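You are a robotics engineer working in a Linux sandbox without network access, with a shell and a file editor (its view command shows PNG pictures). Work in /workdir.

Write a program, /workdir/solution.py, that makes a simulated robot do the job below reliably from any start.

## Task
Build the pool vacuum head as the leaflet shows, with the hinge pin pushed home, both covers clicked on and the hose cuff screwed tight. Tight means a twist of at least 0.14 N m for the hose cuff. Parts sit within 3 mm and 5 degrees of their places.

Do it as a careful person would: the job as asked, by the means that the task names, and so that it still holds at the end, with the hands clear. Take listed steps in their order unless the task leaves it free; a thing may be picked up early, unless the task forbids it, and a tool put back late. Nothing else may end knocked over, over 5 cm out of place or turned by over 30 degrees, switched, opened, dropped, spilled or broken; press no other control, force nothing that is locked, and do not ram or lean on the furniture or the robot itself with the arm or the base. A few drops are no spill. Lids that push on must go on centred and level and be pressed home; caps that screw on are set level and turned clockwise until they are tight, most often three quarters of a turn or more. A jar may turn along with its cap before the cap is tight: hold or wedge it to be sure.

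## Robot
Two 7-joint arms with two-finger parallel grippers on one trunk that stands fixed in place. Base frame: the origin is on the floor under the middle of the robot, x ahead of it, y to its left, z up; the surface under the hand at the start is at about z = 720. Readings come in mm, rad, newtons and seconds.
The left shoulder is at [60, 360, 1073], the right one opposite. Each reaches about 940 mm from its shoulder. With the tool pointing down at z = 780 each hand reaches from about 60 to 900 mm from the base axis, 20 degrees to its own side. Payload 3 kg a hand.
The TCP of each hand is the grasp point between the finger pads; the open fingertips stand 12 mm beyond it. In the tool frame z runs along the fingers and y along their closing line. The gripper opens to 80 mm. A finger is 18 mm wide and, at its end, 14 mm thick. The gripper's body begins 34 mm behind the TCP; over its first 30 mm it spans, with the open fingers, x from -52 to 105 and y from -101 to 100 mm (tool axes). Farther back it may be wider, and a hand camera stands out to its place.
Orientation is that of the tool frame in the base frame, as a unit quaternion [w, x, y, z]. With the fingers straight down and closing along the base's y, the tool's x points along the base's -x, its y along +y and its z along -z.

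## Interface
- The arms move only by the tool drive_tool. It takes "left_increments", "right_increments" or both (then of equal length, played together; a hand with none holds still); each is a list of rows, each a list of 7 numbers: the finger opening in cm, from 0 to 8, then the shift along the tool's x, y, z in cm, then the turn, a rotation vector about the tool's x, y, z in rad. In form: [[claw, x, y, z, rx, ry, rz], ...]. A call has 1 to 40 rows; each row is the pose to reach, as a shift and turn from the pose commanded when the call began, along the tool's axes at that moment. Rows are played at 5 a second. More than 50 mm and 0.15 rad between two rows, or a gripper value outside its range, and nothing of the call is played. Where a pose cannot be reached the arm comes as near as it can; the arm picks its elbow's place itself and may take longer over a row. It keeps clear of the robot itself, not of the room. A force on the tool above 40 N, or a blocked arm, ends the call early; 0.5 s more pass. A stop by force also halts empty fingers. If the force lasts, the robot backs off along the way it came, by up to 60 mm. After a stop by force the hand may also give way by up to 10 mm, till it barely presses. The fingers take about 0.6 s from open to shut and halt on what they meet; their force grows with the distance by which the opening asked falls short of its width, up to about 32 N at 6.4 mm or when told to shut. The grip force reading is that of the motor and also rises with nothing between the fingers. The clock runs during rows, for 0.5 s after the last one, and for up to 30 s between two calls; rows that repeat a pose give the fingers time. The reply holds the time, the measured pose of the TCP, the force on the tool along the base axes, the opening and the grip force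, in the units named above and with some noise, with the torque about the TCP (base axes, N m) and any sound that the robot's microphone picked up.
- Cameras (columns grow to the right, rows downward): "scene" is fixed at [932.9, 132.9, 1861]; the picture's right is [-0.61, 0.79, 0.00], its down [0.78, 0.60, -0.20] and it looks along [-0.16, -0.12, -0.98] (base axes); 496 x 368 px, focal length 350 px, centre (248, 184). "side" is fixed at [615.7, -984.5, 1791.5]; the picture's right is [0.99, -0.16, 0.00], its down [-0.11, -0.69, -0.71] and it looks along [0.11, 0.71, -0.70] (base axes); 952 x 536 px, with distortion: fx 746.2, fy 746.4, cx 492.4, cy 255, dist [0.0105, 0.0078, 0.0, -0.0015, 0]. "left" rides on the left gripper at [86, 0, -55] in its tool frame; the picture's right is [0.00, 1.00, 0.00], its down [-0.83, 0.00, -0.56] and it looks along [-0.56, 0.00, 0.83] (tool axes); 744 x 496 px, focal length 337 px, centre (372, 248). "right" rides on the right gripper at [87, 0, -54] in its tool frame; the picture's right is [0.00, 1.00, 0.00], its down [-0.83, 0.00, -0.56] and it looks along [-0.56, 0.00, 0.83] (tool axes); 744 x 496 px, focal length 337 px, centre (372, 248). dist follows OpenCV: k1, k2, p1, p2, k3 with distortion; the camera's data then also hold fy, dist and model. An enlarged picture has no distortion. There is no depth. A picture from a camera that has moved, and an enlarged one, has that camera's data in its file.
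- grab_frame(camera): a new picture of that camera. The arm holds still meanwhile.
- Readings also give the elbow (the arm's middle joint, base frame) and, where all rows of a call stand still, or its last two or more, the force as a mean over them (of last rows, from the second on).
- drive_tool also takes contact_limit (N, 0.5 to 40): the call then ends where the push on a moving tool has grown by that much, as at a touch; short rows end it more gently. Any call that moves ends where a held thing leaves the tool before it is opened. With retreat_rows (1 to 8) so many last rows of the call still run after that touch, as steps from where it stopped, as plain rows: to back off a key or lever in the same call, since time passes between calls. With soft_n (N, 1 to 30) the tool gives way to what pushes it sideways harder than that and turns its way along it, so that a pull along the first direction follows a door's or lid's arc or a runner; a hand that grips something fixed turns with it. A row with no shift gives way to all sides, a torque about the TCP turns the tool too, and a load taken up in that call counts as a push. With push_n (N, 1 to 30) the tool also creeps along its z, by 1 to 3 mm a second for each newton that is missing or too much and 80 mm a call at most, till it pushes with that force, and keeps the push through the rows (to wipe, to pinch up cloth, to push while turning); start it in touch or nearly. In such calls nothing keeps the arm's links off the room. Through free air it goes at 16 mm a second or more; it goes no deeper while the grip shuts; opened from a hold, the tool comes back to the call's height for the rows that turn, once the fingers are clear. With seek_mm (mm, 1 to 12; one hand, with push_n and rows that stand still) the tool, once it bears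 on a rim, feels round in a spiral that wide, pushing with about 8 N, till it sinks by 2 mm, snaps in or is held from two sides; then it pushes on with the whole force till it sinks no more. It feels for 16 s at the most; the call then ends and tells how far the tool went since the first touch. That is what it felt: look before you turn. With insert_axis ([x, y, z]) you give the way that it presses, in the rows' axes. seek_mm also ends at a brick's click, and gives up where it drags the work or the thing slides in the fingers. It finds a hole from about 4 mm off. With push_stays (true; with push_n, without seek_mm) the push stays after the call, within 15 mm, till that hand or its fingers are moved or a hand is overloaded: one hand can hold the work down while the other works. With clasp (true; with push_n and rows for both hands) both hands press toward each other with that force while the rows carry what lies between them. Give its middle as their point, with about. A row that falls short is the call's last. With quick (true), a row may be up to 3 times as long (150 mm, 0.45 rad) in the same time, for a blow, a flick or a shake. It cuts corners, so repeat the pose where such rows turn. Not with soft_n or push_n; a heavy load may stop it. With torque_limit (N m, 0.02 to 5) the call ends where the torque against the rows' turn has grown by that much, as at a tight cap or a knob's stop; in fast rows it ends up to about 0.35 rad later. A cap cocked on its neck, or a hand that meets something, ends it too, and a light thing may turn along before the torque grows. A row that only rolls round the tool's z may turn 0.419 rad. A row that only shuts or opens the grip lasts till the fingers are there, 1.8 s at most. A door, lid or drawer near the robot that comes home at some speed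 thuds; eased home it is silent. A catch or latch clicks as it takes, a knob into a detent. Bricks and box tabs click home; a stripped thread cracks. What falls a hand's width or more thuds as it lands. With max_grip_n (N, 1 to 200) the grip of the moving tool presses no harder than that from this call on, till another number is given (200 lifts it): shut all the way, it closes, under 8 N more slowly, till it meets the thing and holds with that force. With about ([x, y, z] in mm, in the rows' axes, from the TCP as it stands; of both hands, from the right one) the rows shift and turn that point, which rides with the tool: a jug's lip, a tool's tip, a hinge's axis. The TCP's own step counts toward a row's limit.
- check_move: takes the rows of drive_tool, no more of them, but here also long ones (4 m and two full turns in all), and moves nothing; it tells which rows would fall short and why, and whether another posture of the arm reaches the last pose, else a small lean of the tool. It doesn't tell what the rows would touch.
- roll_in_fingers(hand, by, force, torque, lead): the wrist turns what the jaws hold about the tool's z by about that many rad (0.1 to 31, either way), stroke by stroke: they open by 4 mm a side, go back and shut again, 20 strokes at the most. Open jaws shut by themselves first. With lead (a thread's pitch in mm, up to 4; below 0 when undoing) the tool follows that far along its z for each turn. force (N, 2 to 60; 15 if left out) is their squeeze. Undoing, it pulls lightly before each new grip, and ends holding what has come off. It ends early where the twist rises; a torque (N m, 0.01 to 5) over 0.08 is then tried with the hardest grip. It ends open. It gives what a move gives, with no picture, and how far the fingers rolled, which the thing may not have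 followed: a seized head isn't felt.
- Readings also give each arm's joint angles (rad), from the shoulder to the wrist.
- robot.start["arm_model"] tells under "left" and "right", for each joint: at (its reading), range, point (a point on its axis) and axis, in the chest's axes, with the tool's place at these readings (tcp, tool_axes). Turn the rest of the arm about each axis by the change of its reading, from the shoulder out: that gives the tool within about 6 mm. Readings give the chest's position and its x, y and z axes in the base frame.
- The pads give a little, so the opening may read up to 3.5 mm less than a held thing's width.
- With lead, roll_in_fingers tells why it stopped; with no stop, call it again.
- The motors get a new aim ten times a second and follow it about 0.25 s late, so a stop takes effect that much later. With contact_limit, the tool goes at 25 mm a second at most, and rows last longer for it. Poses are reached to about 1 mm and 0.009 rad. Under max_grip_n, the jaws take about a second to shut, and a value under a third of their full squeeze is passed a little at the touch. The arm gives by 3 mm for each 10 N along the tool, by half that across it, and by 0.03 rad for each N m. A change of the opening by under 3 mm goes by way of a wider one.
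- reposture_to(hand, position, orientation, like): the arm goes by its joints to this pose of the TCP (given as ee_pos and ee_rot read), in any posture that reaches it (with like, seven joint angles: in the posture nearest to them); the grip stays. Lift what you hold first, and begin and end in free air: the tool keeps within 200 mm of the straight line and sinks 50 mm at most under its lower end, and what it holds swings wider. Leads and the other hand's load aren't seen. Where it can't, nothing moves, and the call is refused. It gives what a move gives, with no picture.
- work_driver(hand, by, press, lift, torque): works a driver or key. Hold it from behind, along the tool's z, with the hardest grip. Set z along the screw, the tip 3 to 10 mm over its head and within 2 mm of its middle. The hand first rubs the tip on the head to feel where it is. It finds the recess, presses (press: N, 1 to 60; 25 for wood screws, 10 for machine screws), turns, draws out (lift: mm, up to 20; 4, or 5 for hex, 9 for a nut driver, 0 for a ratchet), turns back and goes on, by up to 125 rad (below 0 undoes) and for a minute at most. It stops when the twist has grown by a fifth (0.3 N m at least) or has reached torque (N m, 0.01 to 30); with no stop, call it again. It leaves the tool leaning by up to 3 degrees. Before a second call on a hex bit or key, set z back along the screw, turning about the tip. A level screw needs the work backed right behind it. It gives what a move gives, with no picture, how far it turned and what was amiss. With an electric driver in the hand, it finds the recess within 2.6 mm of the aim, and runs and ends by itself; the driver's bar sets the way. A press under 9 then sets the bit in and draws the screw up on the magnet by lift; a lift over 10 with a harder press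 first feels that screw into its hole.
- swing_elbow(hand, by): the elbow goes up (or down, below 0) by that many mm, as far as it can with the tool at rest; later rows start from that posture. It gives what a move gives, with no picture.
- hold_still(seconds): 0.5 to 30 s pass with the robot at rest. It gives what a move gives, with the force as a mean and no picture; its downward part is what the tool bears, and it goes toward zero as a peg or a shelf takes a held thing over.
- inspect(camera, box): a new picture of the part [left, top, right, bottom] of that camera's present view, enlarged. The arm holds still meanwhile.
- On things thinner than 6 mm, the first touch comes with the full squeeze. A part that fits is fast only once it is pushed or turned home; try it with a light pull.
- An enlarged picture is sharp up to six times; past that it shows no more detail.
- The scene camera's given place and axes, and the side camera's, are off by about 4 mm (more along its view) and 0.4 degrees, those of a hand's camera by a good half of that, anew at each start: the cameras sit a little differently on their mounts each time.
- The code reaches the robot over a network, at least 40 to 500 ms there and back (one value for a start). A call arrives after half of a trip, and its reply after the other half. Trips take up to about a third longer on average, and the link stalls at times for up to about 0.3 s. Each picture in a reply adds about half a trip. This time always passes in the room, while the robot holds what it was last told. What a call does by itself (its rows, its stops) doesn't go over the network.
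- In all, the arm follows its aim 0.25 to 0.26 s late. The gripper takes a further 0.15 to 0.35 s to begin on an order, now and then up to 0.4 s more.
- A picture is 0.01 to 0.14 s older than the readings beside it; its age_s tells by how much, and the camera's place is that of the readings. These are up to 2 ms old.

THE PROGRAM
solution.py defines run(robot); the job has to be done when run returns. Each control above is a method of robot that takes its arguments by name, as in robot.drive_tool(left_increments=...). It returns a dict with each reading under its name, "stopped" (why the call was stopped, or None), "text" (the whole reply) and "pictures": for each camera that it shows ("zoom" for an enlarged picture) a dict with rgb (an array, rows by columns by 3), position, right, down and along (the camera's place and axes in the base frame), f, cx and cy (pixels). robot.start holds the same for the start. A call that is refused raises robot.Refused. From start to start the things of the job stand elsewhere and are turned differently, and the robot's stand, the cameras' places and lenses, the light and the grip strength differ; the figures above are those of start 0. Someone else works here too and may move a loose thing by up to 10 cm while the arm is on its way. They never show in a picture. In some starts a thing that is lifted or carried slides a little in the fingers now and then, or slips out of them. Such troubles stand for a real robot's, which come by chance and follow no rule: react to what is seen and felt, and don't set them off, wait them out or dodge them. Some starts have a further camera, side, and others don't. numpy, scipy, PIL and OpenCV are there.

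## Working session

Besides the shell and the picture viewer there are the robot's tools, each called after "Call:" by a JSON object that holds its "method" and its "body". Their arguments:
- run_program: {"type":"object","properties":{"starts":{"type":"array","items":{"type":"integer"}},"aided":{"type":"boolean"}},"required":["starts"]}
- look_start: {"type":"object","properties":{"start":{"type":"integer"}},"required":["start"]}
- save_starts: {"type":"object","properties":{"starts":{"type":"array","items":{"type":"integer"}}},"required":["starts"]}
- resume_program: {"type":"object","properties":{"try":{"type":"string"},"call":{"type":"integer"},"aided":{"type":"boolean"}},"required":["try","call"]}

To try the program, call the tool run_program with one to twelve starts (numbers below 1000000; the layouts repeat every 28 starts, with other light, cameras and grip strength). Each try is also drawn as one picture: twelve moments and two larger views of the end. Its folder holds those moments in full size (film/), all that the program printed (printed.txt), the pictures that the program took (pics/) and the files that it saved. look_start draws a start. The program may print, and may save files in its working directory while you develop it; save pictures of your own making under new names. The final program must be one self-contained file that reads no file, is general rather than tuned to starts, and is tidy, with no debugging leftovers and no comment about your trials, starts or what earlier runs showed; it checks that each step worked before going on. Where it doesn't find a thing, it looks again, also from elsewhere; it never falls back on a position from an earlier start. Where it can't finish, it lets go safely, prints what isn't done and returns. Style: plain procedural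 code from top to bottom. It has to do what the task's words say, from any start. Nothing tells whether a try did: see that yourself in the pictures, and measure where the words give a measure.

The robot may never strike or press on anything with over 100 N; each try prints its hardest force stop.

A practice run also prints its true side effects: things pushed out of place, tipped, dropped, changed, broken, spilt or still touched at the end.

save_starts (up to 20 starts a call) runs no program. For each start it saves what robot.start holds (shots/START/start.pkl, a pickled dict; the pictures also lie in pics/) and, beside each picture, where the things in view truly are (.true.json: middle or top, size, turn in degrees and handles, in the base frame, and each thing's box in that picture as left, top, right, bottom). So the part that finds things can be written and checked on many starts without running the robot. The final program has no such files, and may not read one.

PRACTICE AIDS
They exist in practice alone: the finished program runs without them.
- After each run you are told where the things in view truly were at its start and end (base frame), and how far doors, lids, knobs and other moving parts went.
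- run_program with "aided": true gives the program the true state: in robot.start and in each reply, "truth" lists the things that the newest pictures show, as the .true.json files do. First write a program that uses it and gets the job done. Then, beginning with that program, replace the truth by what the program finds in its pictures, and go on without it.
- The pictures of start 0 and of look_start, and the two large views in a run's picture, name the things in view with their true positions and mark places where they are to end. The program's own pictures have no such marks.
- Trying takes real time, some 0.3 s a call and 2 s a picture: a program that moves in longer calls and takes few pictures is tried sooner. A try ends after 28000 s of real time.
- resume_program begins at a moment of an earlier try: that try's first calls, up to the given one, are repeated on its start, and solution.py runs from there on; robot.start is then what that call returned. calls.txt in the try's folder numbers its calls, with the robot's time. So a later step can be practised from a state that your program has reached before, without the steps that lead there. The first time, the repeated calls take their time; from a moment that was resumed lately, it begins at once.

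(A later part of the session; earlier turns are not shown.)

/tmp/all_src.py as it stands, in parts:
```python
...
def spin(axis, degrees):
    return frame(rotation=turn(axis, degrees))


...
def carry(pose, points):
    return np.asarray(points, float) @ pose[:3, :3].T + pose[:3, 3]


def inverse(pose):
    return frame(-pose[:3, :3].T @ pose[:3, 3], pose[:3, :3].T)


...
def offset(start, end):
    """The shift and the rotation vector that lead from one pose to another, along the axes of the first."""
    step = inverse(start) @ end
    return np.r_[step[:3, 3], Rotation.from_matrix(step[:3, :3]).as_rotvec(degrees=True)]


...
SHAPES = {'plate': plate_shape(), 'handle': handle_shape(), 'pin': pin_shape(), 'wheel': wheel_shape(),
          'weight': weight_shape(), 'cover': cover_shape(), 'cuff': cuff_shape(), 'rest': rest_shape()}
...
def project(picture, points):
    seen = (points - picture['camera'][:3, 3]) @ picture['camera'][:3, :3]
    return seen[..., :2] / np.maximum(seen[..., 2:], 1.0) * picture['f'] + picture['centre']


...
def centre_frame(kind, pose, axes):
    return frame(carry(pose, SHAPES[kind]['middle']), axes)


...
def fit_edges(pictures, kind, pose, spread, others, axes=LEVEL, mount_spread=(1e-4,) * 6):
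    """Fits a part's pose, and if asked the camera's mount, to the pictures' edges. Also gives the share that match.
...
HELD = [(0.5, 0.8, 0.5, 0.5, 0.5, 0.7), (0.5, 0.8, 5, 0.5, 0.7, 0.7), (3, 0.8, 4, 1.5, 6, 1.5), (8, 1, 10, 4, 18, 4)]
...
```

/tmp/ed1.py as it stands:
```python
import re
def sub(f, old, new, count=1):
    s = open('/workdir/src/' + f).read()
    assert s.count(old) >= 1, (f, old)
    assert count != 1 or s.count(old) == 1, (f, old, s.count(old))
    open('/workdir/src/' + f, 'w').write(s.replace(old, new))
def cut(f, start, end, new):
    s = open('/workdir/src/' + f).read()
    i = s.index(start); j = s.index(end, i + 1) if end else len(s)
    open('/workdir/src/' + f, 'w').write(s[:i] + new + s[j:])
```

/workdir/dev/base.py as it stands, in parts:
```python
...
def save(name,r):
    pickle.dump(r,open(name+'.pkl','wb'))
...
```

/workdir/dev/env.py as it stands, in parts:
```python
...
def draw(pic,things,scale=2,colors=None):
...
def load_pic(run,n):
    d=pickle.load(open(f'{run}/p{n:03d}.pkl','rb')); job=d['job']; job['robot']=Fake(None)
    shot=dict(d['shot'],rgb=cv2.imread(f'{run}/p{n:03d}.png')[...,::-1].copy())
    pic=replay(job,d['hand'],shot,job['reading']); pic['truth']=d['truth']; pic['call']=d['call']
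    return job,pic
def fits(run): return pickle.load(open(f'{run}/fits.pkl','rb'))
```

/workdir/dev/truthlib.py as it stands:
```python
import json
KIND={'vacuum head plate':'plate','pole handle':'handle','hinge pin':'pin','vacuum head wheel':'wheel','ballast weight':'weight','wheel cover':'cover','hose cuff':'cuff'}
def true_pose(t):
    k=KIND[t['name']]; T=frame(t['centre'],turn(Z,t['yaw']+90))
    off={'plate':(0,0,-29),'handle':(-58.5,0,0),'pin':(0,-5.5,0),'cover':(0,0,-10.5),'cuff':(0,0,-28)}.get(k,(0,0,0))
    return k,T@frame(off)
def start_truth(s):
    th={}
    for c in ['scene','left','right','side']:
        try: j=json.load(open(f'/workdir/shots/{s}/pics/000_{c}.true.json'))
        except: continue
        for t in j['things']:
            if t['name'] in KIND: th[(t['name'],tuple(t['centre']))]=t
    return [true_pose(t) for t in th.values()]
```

```bash
cd /workdir; tail -n 8 src/a_shapes.py; sed -n 1,75p src/b_see.py; cat dev/show.py
```

```text
    'weight': [grip for along in (-18, 0, 18) for width, roll in ((20, 0), (16, 90)) for grip in
               grips((along, 0, 0), width, (11, 14), range(-90, 90, 10), [turn(X, roll)])]
    + grips((0, 0, 0), 56, (11, 5), range(-90, 90, 5), [turn(Z, 90)], cost=3),
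    'cover': grips((-12, 0, 20.5), 14, (0,), range(-50, 51, 5), [LEVEL, turn(Z, 180)]),
    'cuff': [grip for height, width in ((43, 38), (30, 38), (9, 46)) for grip in
             grips((0, 0, height), width, (0, 6), range(-180, 180, 15), cost=2)]}
# The turn on the table after which a part looks the same.
PERIODS = {'plate': 360, 'handle': 360, 'pin': 360, 'wheel': 180, 'weight': 180, 'cover': 180, 'cuff': 1}


# ---------------------------------------------------------------- Seeing

CONTRAST = np.array([[0.3, 0.5, 0.2], [0.8, 0, -0.8], [-0.5, 1, -0.5]], np.float32)
TONE = np.array([[1, 0, -1], [-0.5, 1, -0.5], [1 / 3, 1 / 3, 1 / 3]], np.float32)   # warm, green, bright
WORK_AREA = rectangle(545, 1010, -520, 560, 0)
BEVEL = 0.6   # the parts' edges are rounded, so that even close by they show no more exactly than this


def headroom(points, table):
    """How far points are above the table, and above the leaflet and stock that stand behind the parts."""
    x, y, z = np.moveaxis(points, -1, 0)
    return z - table - 1.4 * np.maximum(x - np.where(abs(y - 50) < 290, 940, 1000), 0)


def tool_pose(reading, hand):
    return frame(reading[hand + '_ee_pos'], Rotation.from_quat(np.roll(reading[hand + '_ee_rot'], -1)).as_matrix())


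def listed_camera(shot):
    return frame(shot['position'], Rotation.from_matrix(np.c_[shot['right'], shot['down'], shot['along']]).as_matrix())


def take_picture(job, hand):
    """A new picture: where it was taken from, and which pixels have which part's colour."""
    shot = job['robot'].grab_frame(camera=hand)['pictures'][hand]
    rgb, tool = shot['rgb'].astype(np.float32), listed_camera(shot) @ inverse(job['listed mount'][hand])
    job['tool'][hand] = tool
    picture = {'hand': hand, 'tool': tool, 'camera': tool @ job['mount'][hand], 'f': shot['f'],
               'centre': np.array([shot['cx'], shot['cy']]) - 0.5, 'size': np.array(rgb.shape[1::-1]),
               'gripper': hand_shape(round(job['reading'][hand + '_finger_gap']) + 3),
               'colour': cv2.GaussianBlur(rgb @ CONTRAST.T, (0, 0), 0.7)}
    tone = np.log(cv2.GaussianBlur(rgb, (0, 0), 0.8) + 4) @ TONE.T
    pixels = np.stack(np.meshgrid(*map(np.arange, picture['size'])), -1)
    ground = on_level(picture, pixels, job['table'])
    picture['area'] = ((ground > WORK_AREA[0]) & (ground < WORK_AREA[2]))[..., :2].all(-1)
    picture['area'] &= cv2.dilate(outline(picture, picture['gripper'], tool, 4), np.ones((7, 7))) == 0
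    picture['open area'] = picture['area'] & (headroom(ground, job['table']) > -10)
    if hand not in job['wood']:
        job['wood'][hand] = np.median(tone[picture['area']], axis=0)
    warm, green, bright = np.moveaxis(tone - job['wood'][hand], -1, 0)
    wood = picture['area'] & (abs(warm) < 0.1) & (abs(green) < 0.1)
    bright = bright - (np.median(bright[wood]) if wood.mean() > 0.03 else 0)
    blue, yellow, red = warm < -0.95, (warm > 0.5) & (green > 0.2), (warm > 0.2) & (green < -0.2)
    plain = ~(blue | yellow | red)
    grey = plain & ((warm < -0.15) | (warm < -0.05) & (bright < -0.6))
    picture['sure'] = {'plate': blue, 'cover': yellow, 'pin': red, 'cuff': grey, 'wheel': grey & (bright < 0.5),
                       'weight': grey & (bright < 0.35), 'handle': grey & (bright > -0.4)}
    picture['maybe'] = {**dict.fromkeys(SHAPES, plain), 'plate': blue, 'cover': yellow, 'pin': red}
    return picture


def project(picture, points):
    seen = (points - picture['camera'][:3, 3]) @ picture['camera'][:3, :3]
    return seen[..., :2] / np.maximum(seen[..., 2:], 1.0) * picture['f'] + picture['centre']


def on_level(picture, pixels, height):
    """Where the rays through these pixels meet a level plane."""
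    slopes = (pixels - picture['centre']) / picture['f']
    rays = slopes @ picture['camera'][:3, :2].T + picture['camera'][:3, 2]
    eye = picture['camera'][:3, 3]
    return eye + rays * (height - eye[2]) / np.minimum(rays[..., 2:], -1e-3)


def outline(picture, shape, pose, pieces=None):
    image = np.zeros(picture['size'][::-1], np.uint8)
    for corners in shape['hulls'][:pieces]:
        pixels = (project(picture, carry(pose, corners)) * 8).round().astype(np.int32)
        cv2.fillConvexPoly(image, cv2.convexHull(pixels), 1, shift=3)
    return image


def hidden(shape, pose, eye, points, margin, pieces=None):
# show.py RUN [-k kind] [-c cols] [-r raw] n n n : overlays of the logged fits
exec(open('/workdir/dev/env.py').read())
a=sys.argv[1:]; run=glob.glob('/workdir/runs/'+a.pop(0))[0]; kind=None; cols=2; raw=False
while a[0].startswith('-'):
    o=a.pop(0)
    if o=='-k': kind=a.pop(0)
    if o=='-c': cols=int(a.pop(0))
    if o=='-r': raw=True
F=fits(run); ims=[]
for n in map(int,a):
    job,pic=load_pic(run,n)
    th=[{'kind':f['kind'],'pose':f['pose'],'others':f['others'],'c':(0,255,0) if f['ok'] else (255,0,255)} for f in F if n in f['n']]
    sel=[t for t in th if t['kind']==kind]
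    if sel:
        px=project(pic,carry(sel[-1]['pose'],SHAPES[kind]['corners'])).clip(0,pic['size']); c=(px.min(0)+px.max(0))/2
        w=min(744,max((px.max(0)-px.min(0))*(1,1.5))*1.3); x0=int(np.clip(c[0]-w/2,0,744-w)); y0=int(np.clip(c[1]-w/3,0,496-w/1.5)); w=int(w); h=int(w/1.5)
        pic['rgb']=pic['rgb'][y0:y0+h,x0:x0+w]; sc=744/w
        im=cv2.resize(pic['rgb'],(744,496),interpolation=cv2.INTER_CUBIC)
        for t in [] if raw else th:
            pts,_=visible_edges(pic,t['kind'],t['pose'],t['others'])
            for u,v in ((project(pic,carry(t['pose'],pts))-(x0,y0)+.5)*(744/w,496/h)-.5): cv2.circle(im,(int(u*8+.5),int(v*8+.5)),9,t['c'],-1,cv2.LINE_AA,3)
    else: im=draw(pic,[] if raw else th,1)
    cv2.putText(im,str(n),(5,22),0,.7,(255,255,0),2); ims.append(im)
while len(ims)%cols: ims.append(ims[0]*0)
Image.fromarray(np.vstack([np.hstack(ims[i:i+cols]) for i in range(0,len(ims),cols)])).save('/workdir/m0.png')
```

```bash
cd /workdir; grep -n "pin" runs/027_start20/log.txt | cut -c1-210 | head -60
```

```text
6:< survey lacking [] plate[815  30 754] weight[645 308 728] cuff[ 709 -304  748] weight[657 381 728] wheel[ 842 -201  747] cover[857 274 730] pin[ 627 -236  730] wheel[ 842 -322  747] wheel[ 843 -261  747] whe
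76:> install ('pin', (0, -19, 46.2), 0, 'real 253 s')
78:    plan pin [ 627.3 -236.1  730.2] right cost 5.7 grip [  0. -12.  -5.   0.   0. -90.]
81:    p[22] pin table OK share 0.71* col 0.94 moved [-2.2 -2.  -0.   0.   0.  -0.6]  true_err [-0.9 -0.   0.2]
83:    p[23] pin table OK share 0.73* col 0.88 moved [ 0.2  0.8 -0.  -0.  -0.   0.4]  true_err [-0.7  0.8  0.2]
93:      p[24] pin right OK share 0.21/0.51*/0.54 col 0.72 moved [-0.4  0.1  5.2  0.1 -0.  -0.1]  true_err [ 0.3  0.8 -2.1]
96:      p[25] pin right OK share 0.56*/0.56/0.60 col 0.70 moved [-0.  -0.  -0.   0.1  0.   0.1]  true_err [ 0.6  0.9 -1.8]
102:      p[26] pin right OK share 0.54*/0.55/0.59 col 0.73 moved [-0.   0.   0.1  0.  -0.   0.1]  true_err [ 0.2  1.2 -1.6]
107:      p[27] pin right OK share 0.49*/0.50/0.59 col 0.71 moved [-0.   0.1  0.   0.  -0.   0.1]  true_err [ 0.   1.2 -1.9]
110:      p[28] pin right OK share 0.55*/0.55/0.64 col 0.71 moved [-0.  -0.1 -0.   0.  -0.   0. ]  true_err [ 0.6  0.8 -1.4]
116:      p[29] pin right OK share 0.51*/0.51/0.58 col 0.72 moved [0.  0.1 0.  0.  0.  0.1]  true_err [ 0.1  0.8 -2.3]
121:      p[30] pin right OK share 0.52*/0.52/0.59 col 0.71 moved [-0.   0.1  0.1  0.  -0.   0.1]  true_err [-0.2  0.8 -1.9]
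124:      p[31] pin right OK share 0.54*/0.55/0.58 col 0.70 moved [-0.  -0.1 -0.1  0.  -0.   0. ]  true_err [ 0.1  0.9 -1.7]
130:      p[32] pin right OK share 0.50*/0.50/0.56 col 0.71 moved [-0.   0.   0.   0.  -0.   0.1]  true_err [-0.3  1.  -1.7]
135:      p[33] pin right OK share 0.54*/0.54/0.60 col 0.72 moved [ 0.   0.1  0.1  0.  -0.   0.1]  true_err [-0.   1.4 -1.3]
138:      p[34] pin right OK share 0.56*/0.57/0.60 col 0.70 moved [-0.  -0.1 -0.1  0.   0.   0. ]  true_err [ 0.   1.2 -1.8]
144:      p[35] pin right OK share 0.51*/0.50/0.55 col 0.70 moved [0.  0.1 0.  0.  0.  0.1]  true_err [ 0.2  1.4 -1.8]
149:      p[36] pin right OK share 0.49*/0.49/0.56 col 0.70 moved [0.  0.1 0.1 0.  0.  0. ]  true_err [ 0.   0.9 -1.8]
152:      p[37] pin right OK share 0.55*/0.55/0.57 col 0.70 moved [-0.  -0.1 -0.   0.  -0.   0. ]  true_err [ 0.4  0.5 -1.6]
158:      p[38] pin right OK share 0.54*/0.54/0.59 col 0.72 moved [0.  0.  0.  0.  0.  0.1]  true_err [ 0.   0.8 -1.9]
163:      p[39] pin right OK share 0.51*/0.51/0.54 col 0.70 moved [ 0.   0.1  0.   0.  -0.   0.1]  true_err [ 0.3  1.7 -1.5]
166:      p[40] pin right OK share 0.59*/0.58/0.59 col 0.71 moved [-0.  -0.1 -0.1  0.   0.   0. ]  true_err [ 0.8  0.7 -2.5]
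172:      p[41] pin right OK share 0.54*/0.54/0.58 col 0.72 moved [-0.   0.   0.   0.  -0.   0.1]  true_err [-0.1  0.6 -2.1]
183:      > find_tumbled pin [ 631.1 -230.7  733.2]
209:      p[45] pin table FAIL share 0.00* col 0.00 moved [0. 0. 0. 0. 0. 0.]  true_err [-1.   0.3  0.3]
210:      p[46] pin table OK share 0.79* col 0.95 moved [-0.1  0.7 -0.1 -0.  -0.   0. ]  true_err [-1.1  1.   0.3]
219:    < survey lacking [] plate[794 117 754] weight[644 308 728] cuff[ 707 -305  748] weight[657 382 728] wheel[ 840 -203  747] cover[858 275 730] wheel[ 839 -322  747] wheel[ 840 -262  747] wheel[ 842 -382  
222:> install ('pin', (0, -19, 46.2), 3, 'real 416 s')
224:    plan pin [ 625.9 -229.   730.3] right cost 22.4 grip [  0.  -13.6  -8.9  -7.9  -7.9 -89.8]
227:    p[50] pin table OK share 0.72* col 0.93 moved [-0.1 -0.3 -0.1 -0.1 -0.   0.1]  true_err [-1.3  0.7  0.3]
229:    p[51] pin table OK share 0.65* col 0.87 moved [ 0.1  1.   0.  -0.2 -0.   0.2]  true_err [-1.2  1.7  0.3]
239:      p[52] pin right OK share 0.60/0.73*/0.76 col 0.59 moved [-0.4 -0.2  1.6  0.   0.  -0.1]  true_err [-0.3  0.7  1.3]
242:      p[53] pin right OK share 0.59/0.67/0.72* col 0.64 moved [-0.3  1.   0.3 -1.8  0.  -0.2]  true_err [0.7 1.1 0.3]
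248:      p[54] pin right OK share 0.63*/0.71/0.71 col 0.69 moved [-0.3  0.5  0.9 -0.4 -0.  -0.1]  true_err [-0.2  0.5  0.3]
251:      p[55] pin right OK share 0.61/0.70/0.89* col 0.78 moved [-0.3  0.3  1.4 -0.   0.  -0.2]  true_err [-0.6  0.3  1.5]
259:    p[56] pin plate OK share 0.59/0.74* col 0.83 moved [ 0.1 -2.1 -0.1  0.  -0.  -0. ] place [  0.  -21.3  47.3] true_err [-1.  -0.4  2.4]
262:> install ('pin', (0, -19, 46.2), 6, 'real 456 s')
607:  p[111, 112, 113] pin plate OK share 0.72* col 0.81 moved [ 0.2 -0.6 -0.2  0.2 -0.   0.1] place [  0.2 -19.6  46. ] true_err [-1.1  1.3  0. ]
724:        p[155, 156, 157] pin plate OK share 0.70* col 0.85 moved [-0.   0.  -0.   0.1 -0.   0.1] place [  0.1 -19.6  46. ] true_err [-1.1  1.1 -0.1]
807:    p[189, 190, 191] pin plate OK share 0.67* col 0.82 moved [ 0.1  0.1  0.   0.1 -0.   0.1] place [  0.2 -19.5  46. ] true_err [-0.9  1.3 -0.2]
894:    p[226, 227, 228] pin plate OK share 0.75* col 0.82 moved [-0.1 -0.1  0.   0.1 -0.   0.1] place [  0.1 -19.6  46. ] true_err [-1.1  1.2  0. ]
986:    p[266, 267, 268] pin plate OK share 0.78* col 0.82 moved [-0.  -0.  -0.1  0.1 -0.   0. ] place [  0.1 -19.6  45.9] true_err [-1.1  1.1 -0.1]
```

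```bash
cd /workdir; sed -n 84,112p runs/027_start20/log.txt | cut -c1-230; python dev/show.py 027_start20 -k pin 24 26 27 52
```

```text
    c63 t147 r 3 [623.9, -255.1, 762.8] gap 34.4 F [-0.4, 0.1, 0.1] Tz -0.02   
    c64 t149 r 3 [624.5, -255.0, 734.7] gap 34.4 F [-0.3, 0.3, 0.1] Tz -0.02 {'contact_limit': 5}  
    c65 t151 r 4 [624.6, -255.0, 734.7] gap 19.8 F [-0.2, -0.5, 0.3] Tz -0.03   
  < grasp True
  > put_in 
    c66 t152 r 5 [625.0, -254.7, 751.0] gap 19.8 F [0.1, 0.1, -0.7] Tz 0.04   
    c67 t156 r 13 [749.8, -33.1, 791.6] gap 19.1 F [-0.6, -0.1, -0.4] Tz -0.01   
    > line_up 
      p[24] plate table OK share 0.77* col 0.92 moved [-1.  -0.6 -0.3  0.1 -0.  -0.1]  true_err [-0.5 -0.3  0.1]
      p[24] pin right OK share 0.21/0.51*/0.54 col 0.72 moved [-0.4  0.1  5.2  0.1 -0.  -0.1]  true_err [ 0.3  0.8 -2.1]
      c69 t158 r 3 [750.0, -33.1, 766.2] gap 19.1 F [-0.3, 0.1, 0.4] Tz -0.01 {'contact_limit': 4}  
      p[25] plate table OK share 0.75* col 0.96 moved [ 0.   0.1  0.   0.  -0.   0. ]  true_err [-0.4 -0.2  0.1]
      p[25] pin right OK share 0.56*/0.56/0.60 col 0.70 moved [-0.  -0.  -0.   0.1  0.   0.1]  true_err [ 0.6  0.9 -1.8]
      c71 t161 r 3 [749.4, -33.8, 766.5] gap 19.1 F [0.0, -0.9, 0.0] Tz 0.05 {'contact_limit': 4}  
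    < line_up True
    > push_in 
      c72 t163 r 10 [754.6, -14.8, 766.3] gap 19.1 F [1.6, 0.1, 0.7] Tz -0.01 {'contact_limit': 5}  
      p[26] plate table OK share 0.24/0.81* col 0.95 moved [ 0.1 14.2  0.   0.1 -0.  -0.3]  true_err [-0.4  0.4  0.2]
      p[26] pin right OK share 0.54*/0.55/0.59 col 0.73 moved [-0.   0.   0.1  0.  -0.   0.1]  true_err [ 0.2  1.2 -1.6]
    < push_in False
    c74 t166 r 4 [749.4, -34.8, 766.1] gap 19.1 F [-0.1, -0.2, -0.6] Tz 0.0   
    > line_up 
      p[27] plate table OK share 0.75* col 0.97 moved [ 0.2 -0.2 -0.  -0.  -0.   0. ]  true_err [-0.2  0.1  0.2]
      p[27] pin right OK share 0.49*/0.50/0.59 col 0.71 moved [-0.   0.1  0.   0.  -0.   0.1]  true_err [ 0.   1.2 -1.9]
      c76 t168 r 3 [752.9, -21.0, 765.4] gap 19.1 F [-1.2, 0.4, 0.1] Tz -0.02 {'contact_limit': 4}  
      p[28] plate table OK share 0.75* col 0.98 moved [-0.  -0.1  0.2 -0.  -0.  -0. ]  true_err [-0.3  0.   0.3]
      p[28] pin right OK share 0.55*/0.55/0.64 col 0.71 moved [-0.  -0.1 -0.   0.  -0.   0. ]  true_err [ 0.6  0.8 -1.4]
      c78 t171 r 3 [752.9, -21.0, 765.4] gap 19.1 F [-0.3, -0.3, 0.2] Tz -0.02 {'contact_limit': 4}  
    < line_up True
```

View /workdir/m0.png

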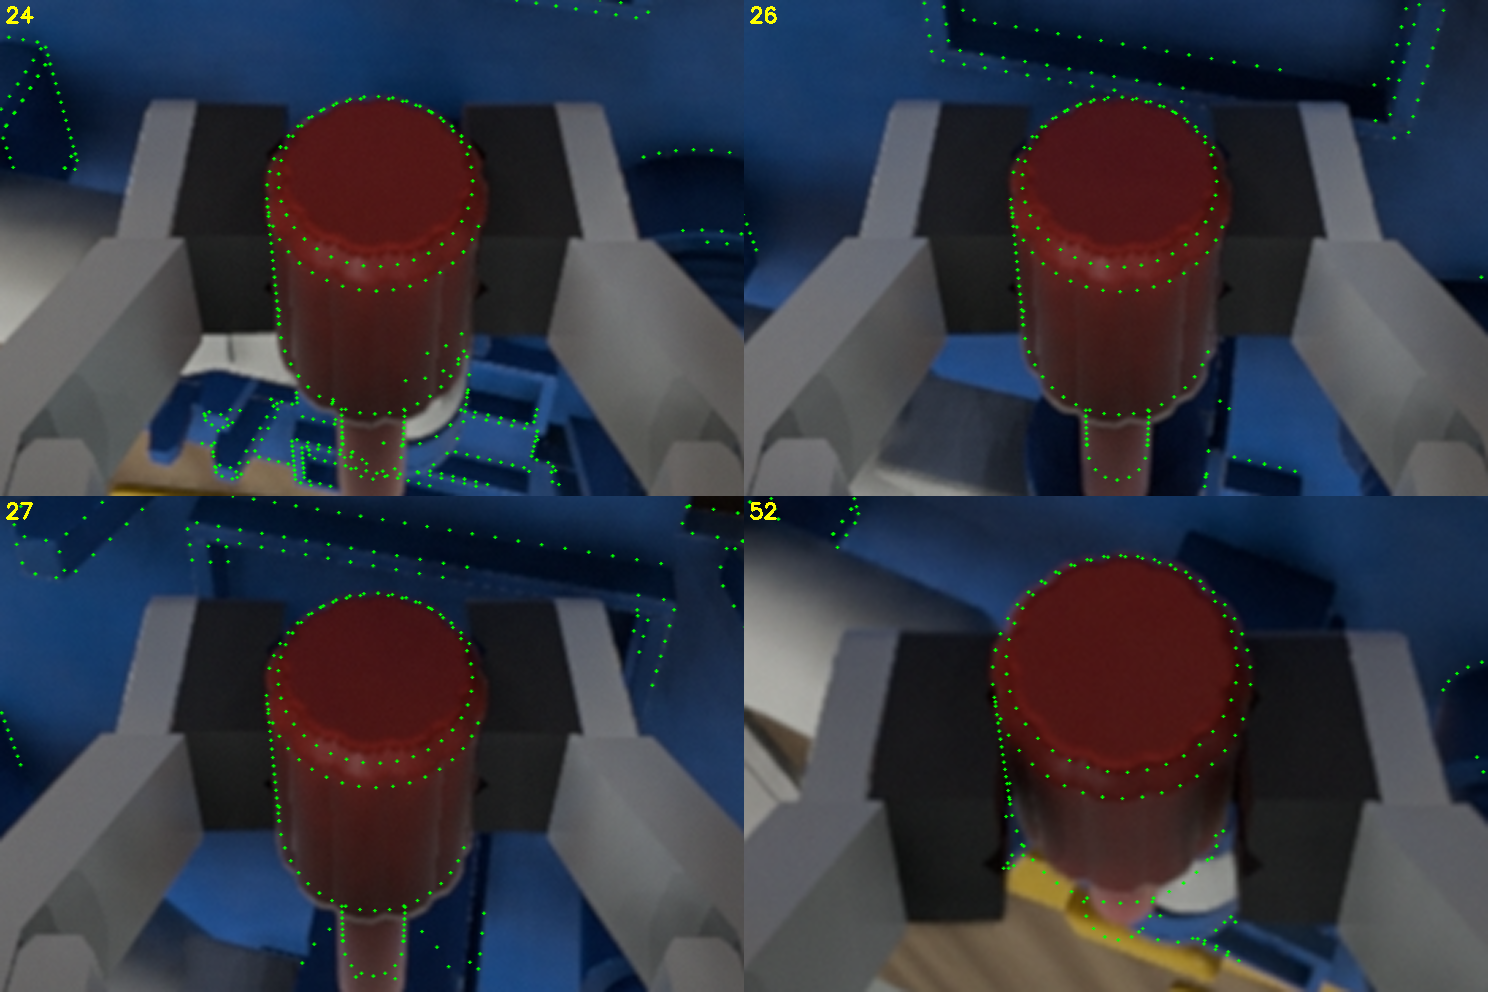

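```bash
cd /workdir; cat > /tmp/t1.py <<'E'
exec(open('/workdir/dev/env.py').read())
run='/workdir/runs/027_start20'
F=fits(run)
for n in (24,25,26,27,52,53,54,55):
    job,pic=load_pic(run,n)
    f=[f for f in F if n in f['n'] and f['kind']=='pin'][0]
    print(n)
    for sp in HELD[2:]+[(4,0.8,6,1.5,12,1.5),(2,0.8,5,1,10,1)]:
        pose,share=fit_edges([pic],'pin',f['before'],sp,f['others'],pic['tool'][:3,:3])
        pose2,share2=fit_edges([pic],'pin',pose,HELD[2],f['others'],pic['tool'][:3,:3])
        tr=[t['centre'] for t in pic['truth'] if t['name']=='hinge pin'][0]
        print('  ',sp,round(share,2),offset(f['before'],pose),round(share2,2),offset(f['before'],pose2),'err',carry(pose2,SHAPES['pin']['middle'])-tr)
E
python /tmp/t1.py
```

```text
24
   (3, 0.8, 4, 1.5, 6, 1.5) 0.54 [-0.37  0.49  5.35  1.46 -0.   -0.11] 0.57 [-0.46 -0.05  6.1   2.58 -0.   -0.12] err [ 0.03  0.72 -1.03]
   (8, 1, 10, 4, 18, 4) 0.58 [-0.36 -0.    6.14  2.88 -0.   -0.3 ] 0.56 [-0.44 -0.09  6.31  3.27 -0.   -0.27] err [ 0.    0.68 -0.76]
   (4, 0.8, 6, 1.5, 12, 1.5) 0.58 [-0.36  0.27  5.88  2.66 -0.   -0.17] 0.58 [-0.45 -0.13  6.27  2.93  0.   -0.2 ] err [-0.02  0.64 -0.83]
   (2, 0.8, 5, 1, 10, 1) 0.58 [-0.38  0.24  5.83  2.48 -0.   -0.1 ] 0.57 [-0.44  0.04  6.18  3.22 -0.   -0.13] err [ 0.04  0.81 -0.88]
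25
   (3, 0.8, 4, 1.5, 6, 1.5) 0.6 [-0.09 -0.44  0.71  1.45 -0.    0.04] 0.62 [-0.1  -0.3   0.86  2.39 -0.    0.07] err [ 0.24  0.71 -0.75]
   (8, 1, 10, 4, 18, 4) 0.6 [-0.12 -0.52  0.8   1.6   0.    0.14] 0.6 [-0.16 -0.54  0.85  1.7  -0.    0.22] err [ 0.12  0.49 -0.85]
   (4, 0.8, 6, 1.5, 12, 1.5) 0.62 [-0.06 -0.2   0.84  2.53  0.   -0.01] 0.62 [-0.08 -0.25  0.92  2.66 -0.    0.03] err [ 0.27  0.75 -0.66]
   (2, 0.8, 5, 1, 10, 1) 0.61 [-0.07 -0.19  0.84  2.54 -0.   -0.02] 0.61 [-0.08 -0.26  0.92  2.65 -0.    0.03] err [ 0.26  0.74 -0.66]
26
   (3, 0.8, 4, 1.5, 6, 1.5) 0.59 [-0.06 -0.07  0.54  1.32 -0.    0.11] 0.59 [-0.07  0.12  0.58  2.11 -0.    0.22] err [ 0.03  1.3  -0.94]
   (8, 1, 10, 4, 18, 4) 0.6 [-0.06  0.26  0.54  2.33 -0.    0.23] 0.61 [-0.09  0.27  0.55  2.38 -0.    0.3 ] err [ 0.04  1.44 -0.95]
   (4, 0.8, 6, 1.5, 12, 1.5) 0.61 [-0.03  0.27  0.48  2.17 -0.    0.09] 0.61 [-0.04  0.28  0.52  2.32 -0.    0.15] err [ 0.11  1.44 -0.97]
   (2, 0.8, 5, 1, 10, 1) 0.62 [-0.02  0.19  0.51  2.06  0.    0.05] 0.62 [-0.04  0.26  0.51  2.24 -0.    0.13] err [ 0.11  1.42 -0.99]
27
   (3, 0.8, 4, 1.5, 6, 1.5) 0.59 [-0.04  0.32  0.52  2.4  -0.    0.17] 0.58 [-0.07  0.35  0.63  2.83 -0.    0.27] err [-0.13  1.5  -1.07]
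   (8, 1, 10, 4, 18, 4) 0.56 [-0.06  0.31  0.7   2.93 -0.    0.26] 0.56 [-0.09  0.26  0.77  3.04 -0.    0.33] err [-0.21  1.43 -0.91]
   (4, 0.8, 6, 1.5, 12, 1.5) 0.59 [-0.03  0.36  0.61  2.76 -0.    0.15] 0.56 [-0.06  0.31  0.72  2.98 -0.    0.24] err [-0.15  1.46 -0.96]
   (2, 0.8, 5, 1, 10, 1) 0.59 [-0.02  0.24  0.68  2.74 -0.    0.09] 0.58 [-0.06  0.34  0.68  2.99 -0.    0.19] err [-0.13  1.49 -1.  ]
52
   (3, 0.8, 4, 1.5, 6, 1.5) 0.76 [-0.23  1.04  0.18 -2.02 -0.   -0.23] 0.75 [-0.24  1.21  0.04 -2.22  0.   -0.24] err [ 0.96  1.82 -0.27]
   (8, 1, 10, 4, 18, 4) 0.5 [ -0.1    2.83  -7.87 -19.55  -0.    -0.62] 0.55 [ -0.09   2.71  -8.74 -21.75  -0.    -0.69] err [ 5.57  1.63 -9.88]
   (4, 0.8, 6, 1.5, 12, 1.5) 0.75 [-0.22  1.1   0.09 -2.21  0.   -0.24] 0.75 [-0.24  1.23  0.01 -2.27 -0.   -0.26] err [ 0.98  1.83 -0.29]
   (2, 0.8, 5, 1, 10, 1) 0.74 [-0.26  0.76  0.19 -2.45  0.   -0.15] 0.74 [-0.26  1.13  0.03 -2.36 -0.   -0.18] err [ 0.93  1.75 -0.29]
53
   (3, 0.8, 4, 1.5, 6, 1.5) 0.72 [-0.25  1.04  0.33 -1.8   0.   -0.22] 0.72 [-0.27  1.27  0.18 -1.89  0.   -0.22] err [0.83 1.34 0.18]
   (8, 1, 10, 4, 18, 4) 0.71 [-0.23  1.24  0.26 -1.7   0.   -0.32] 0.73 [-0.25  1.31  0.19 -1.79  0.   -0.3 ] err [0.86 1.37 0.22]
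   (4, 0.8, 6, 1.5, 12, 1.5) 0.72 [-0.23  1.17  0.24 -1.86 -0.   -0.27] 0.74 [-0.25  1.3   0.16 -1.89  0.   -0.27] err [0.87 1.36 0.17]
   (2, 0.8, 5, 1, 10, 1) 0.71 [-0.26  0.82  0.4  -1.96 -0.   -0.16] 0.72 [-0.28  1.2   0.21 -1.92 -0.   -0.2 ] err [0.79 1.28 0.21]
54
   (3, 0.8, 4, 1.5, 6, 1.5) 0.71 [-0.26  0.38  1.58  0.58  0.   -0.24] 0.72 [-0.31  0.15  1.95  1.23 -0.   -0.15] err [-0.76  0.29  1.4 ]
   (8, 1, 10, 4, 18, 4) 0.73 [-0.28  0.02  2.11  1.47  0.   -0.22] 0.73 [-0.34 -0.04  2.2   1.62 -0.   -0.09] err [-0.96  0.14  1.64]
   (4, 0.8, 6, 1.5, 12, 1.5) 0.74 [-0.27  0.09  1.99  1.25  0.   -0.23] 0.72 [-0.33 -0.01  2.15  1.54 -0.   -0.11] err [-0.91  0.16  1.59]
   (2, 0.8, 5, 1, 10, 1) 0.74 [-0.31  0.01  2.    1.2  -0.   -0.14] 0.74 [-0.37 -0.04  2.18  1.57 -0.   -0.04] err [-0.97  0.15  1.6 ]
55
   (3, 0.8, 4, 1.5, 6, 1.5) 0.89 [-0.3   0.35  1.36 -0.02  0.   -0.16] 0.71 [-0.34  0.59  1.03 -0.53  0.   -0.06] err [-0.47  0.51  1.18]
   (8, 1, 10, 4, 18, 4) 0.72 [-0.26  0.31  1.43  0.13  0.   -0.24] 0.72 [-0.31  0.38  1.33 -0.04  0.   -0.13] err [-0.63  0.34  1.5 ]
   (4, 0.8, 6, 1.5, 12, 1.5) 0.72 [-0.24  0.76  0.78 -0.97 -0.   -0.22] 0.9 [-0.33  0.49  1.25 -0.13 -0.   -0.12] err [-0.59  0.43  1.42]
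   (2, 0.8, 5, 1, 10, 1) 0.74 [-0.28  0.66  0.57 -1.65  0.   -0.11] 0.9 [-0.37  0.53  1.11 -0.46  0.   -0.01] err [-0.55  0.48  1.24]
```

```bash
cd /workdir; cat > /tmp/t2.py <<'E'
exec(open('/workdir/dev/env.py').read())
run='/workdir/runs/027_start20'
F=fits(run)
for n in (23,24,25,26,52,53):
    job,pic=load_pic(run,n)
    print(n,[t for t in pic['truth'] if t['name']=='hinge pin'], pic['tool'][:3,3])
job,pic=load_pic(run,25)
f=[f for f in F if 25 in f['n'] and f['kind']=='pin'][0]
ims=[]
for tilt in (0,5,10,15,20,25):
    c=centre_frame('pin',f['pose'],pic['tool'][:3,:3])
    p0=c@spin(Y,tilt)@inverse(c)@f['pose']
    pose,share=fit_edges([pic],'pin',p0,(4,0.8,4,0.5,0.1,0.5),f['others'],pic['tool'][:3,:3])
    tr=[t['centre'] for t in pic['truth'] if t['name']=='hinge pin'][0]
    print(tilt,round(share,2),offset(f['pose'],pose),carry(pose,SHAPES['pin']['middle'])-tr)
    im=draw(pic,[{'kind':'pin','pose':pose}],4)
    c=(project(pic,carry(pose,SHAPES['pin']['middle']))*4).astype(int)
    ims.append(im[c[1]-350:c[1]+250,c[0]-200:c[0]+200])
Image.fromarray(np.vstack([np.hstack(ims[:3]),np.hstack(ims[3:])])).save('/workdir/m0.png')
E
python /tmp/t2.py
```

```text
23 [{'name': 'hinge pin', 'centre': [626.0, -238.0, 730.0], 'size': [59.0, 20.0, 21.0], 'yaw': -93.0, 'tilt': 18, 'foot_top_z': [717.0, 743.0]}] [ 623.26 -255.27  763.14]
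24 [{'name': 'hinge pin', 'centre': [754.0, -16.0, 795.0], 'size': [59.0, 20.0, 21.0], 'yaw': -105.0, 'tilt': 28, 'foot_top_z': [778.0, 811.0]}] [749.99 -32.6  792.11]
25 [{'name': 'hinge pin', 'centre': [754.0, -16.0, 769.0], 'size': [59.0, 20.0, 21.0], 'yaw': -105.0, 'tilt': 27, 'foot_top_z': [753.0, 785.0]}] [750.15 -32.44 766.48]
26 [{'name': 'hinge pin', 'centre': [759.0, 2.0, 769.0], 'size': [59.0, 20.0, 21.0], 'yaw': -105.0, 'tilt': 27, 'foot_top_z': [753.0, 785.0]}] [754.74 -14.23 766.59]
52 [{'name': 'hinge pin', 'centre': [777.0, 66.0, 788.0], 'size': [59.0, 20.0, 21.0], 'yaw': -107.0, 'tilt': 20, 'foot_top_z': [774.0, 802.0]}] [768.96  49.78 795.58]
53 [{'name': 'hinge pin', 'centre': [777.0, 66.0, 766.0], 'size': [59.0, 20.0, 21.0], 'yaw': -107.0, 'tilt': 20, 'foot_top_z': [752.0, 780.0]}] [768.91  49.21 773.88]
0 0.55 [-0.06 -0.4   0.3   0.   -0.    0.02] [ 0.38  0.54 -1.55]
5 0.52 [-0.12 -1.2  -0.37 -5.    0.    0.06] [ 0.32 -0.3  -2.69]
10 0.6 [ -0.02  -0.93  -2.34 -10.     0.    -0.01] [ 0.96 -0.25 -5.07]
15 0.5 [ -0.07  -1.6   -3.7  -15.     0.    -0.02] [ 1.06 -1.08 -6.87]
20 0.51 [ -0.03  -2.89  -4.61 -20.     0.01   0.01] [ 0.97 -2.54 -8.21]
25 0.2 [ -0.08   2.51   5.78 -25.     0.    -0.01] [0.41 3.01 1.55]Traceback (most recent call last):
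  File "/tmp/t2.py", line 19, in <module>
    Image.fromarray(np.vstack([np.hstack(ims[:3]),np.hstack(ims[3:])])).save('/workdir/m0.png')
                               ~~~~~~~~~^^^^^^^^^
    return _nx.concatenate(arrs, 1, dtype=dtype, casting=casting)
           ~~~~~~~~~~~~~~~^^^^^^^^^^^^^^^^^^^^^^^^^^^^^^^^^^^^^^^
ValueError: all the input array dimensions except for the concatenation axis must match exactly, but along dimension 0, the array at index 0 has size 591 and the array at index 1 has size 600
```

View /workdir/m0.png

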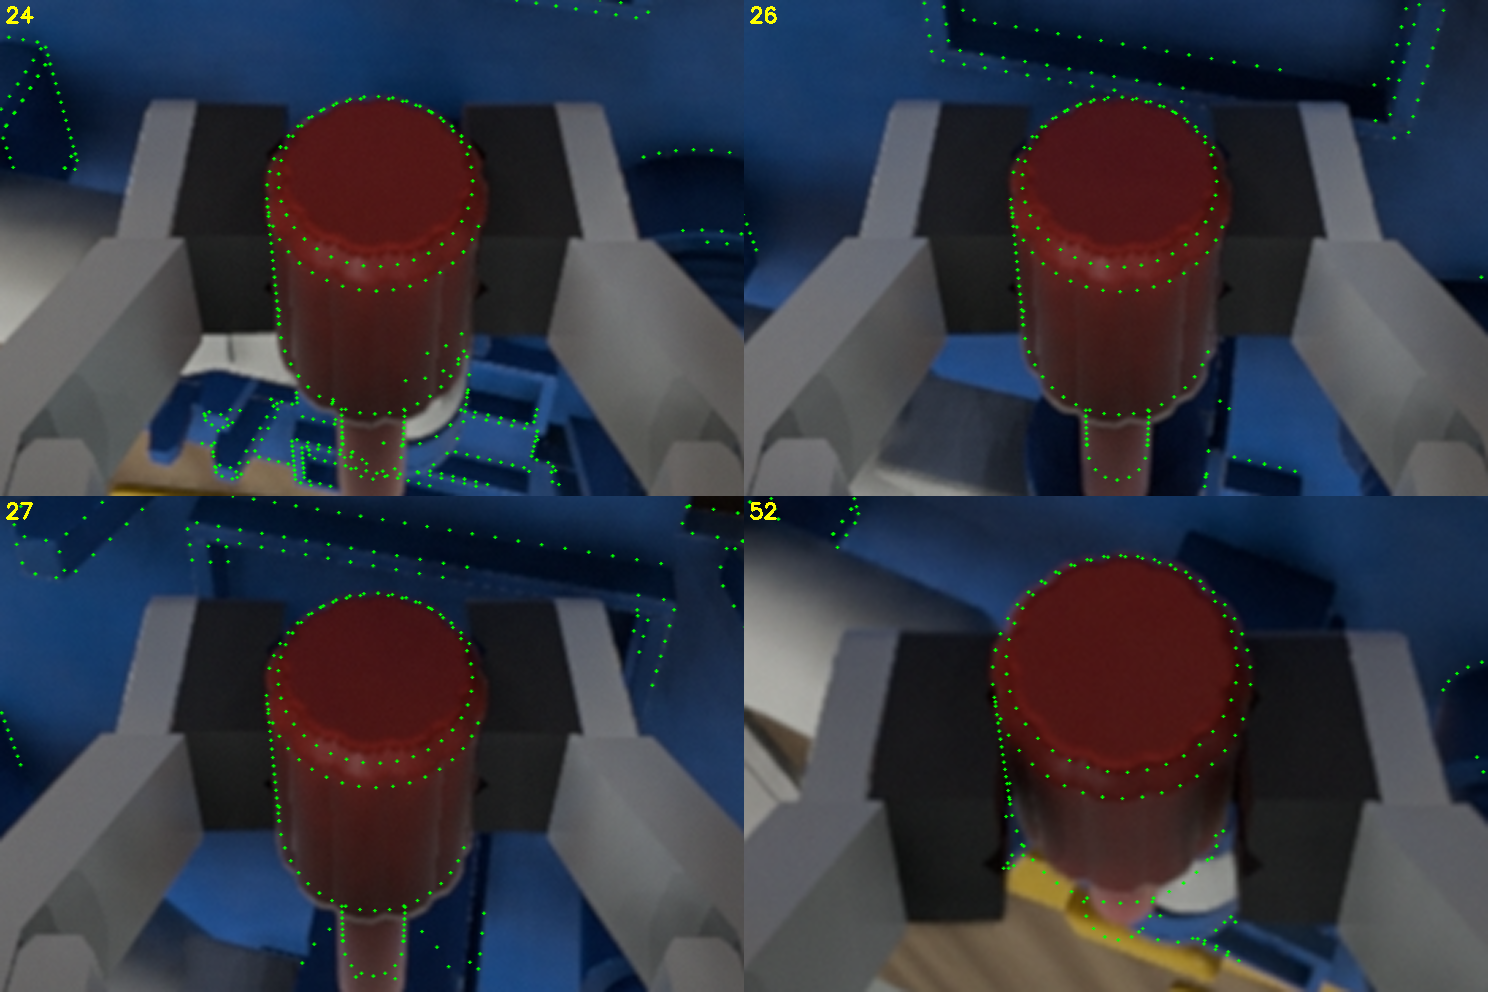

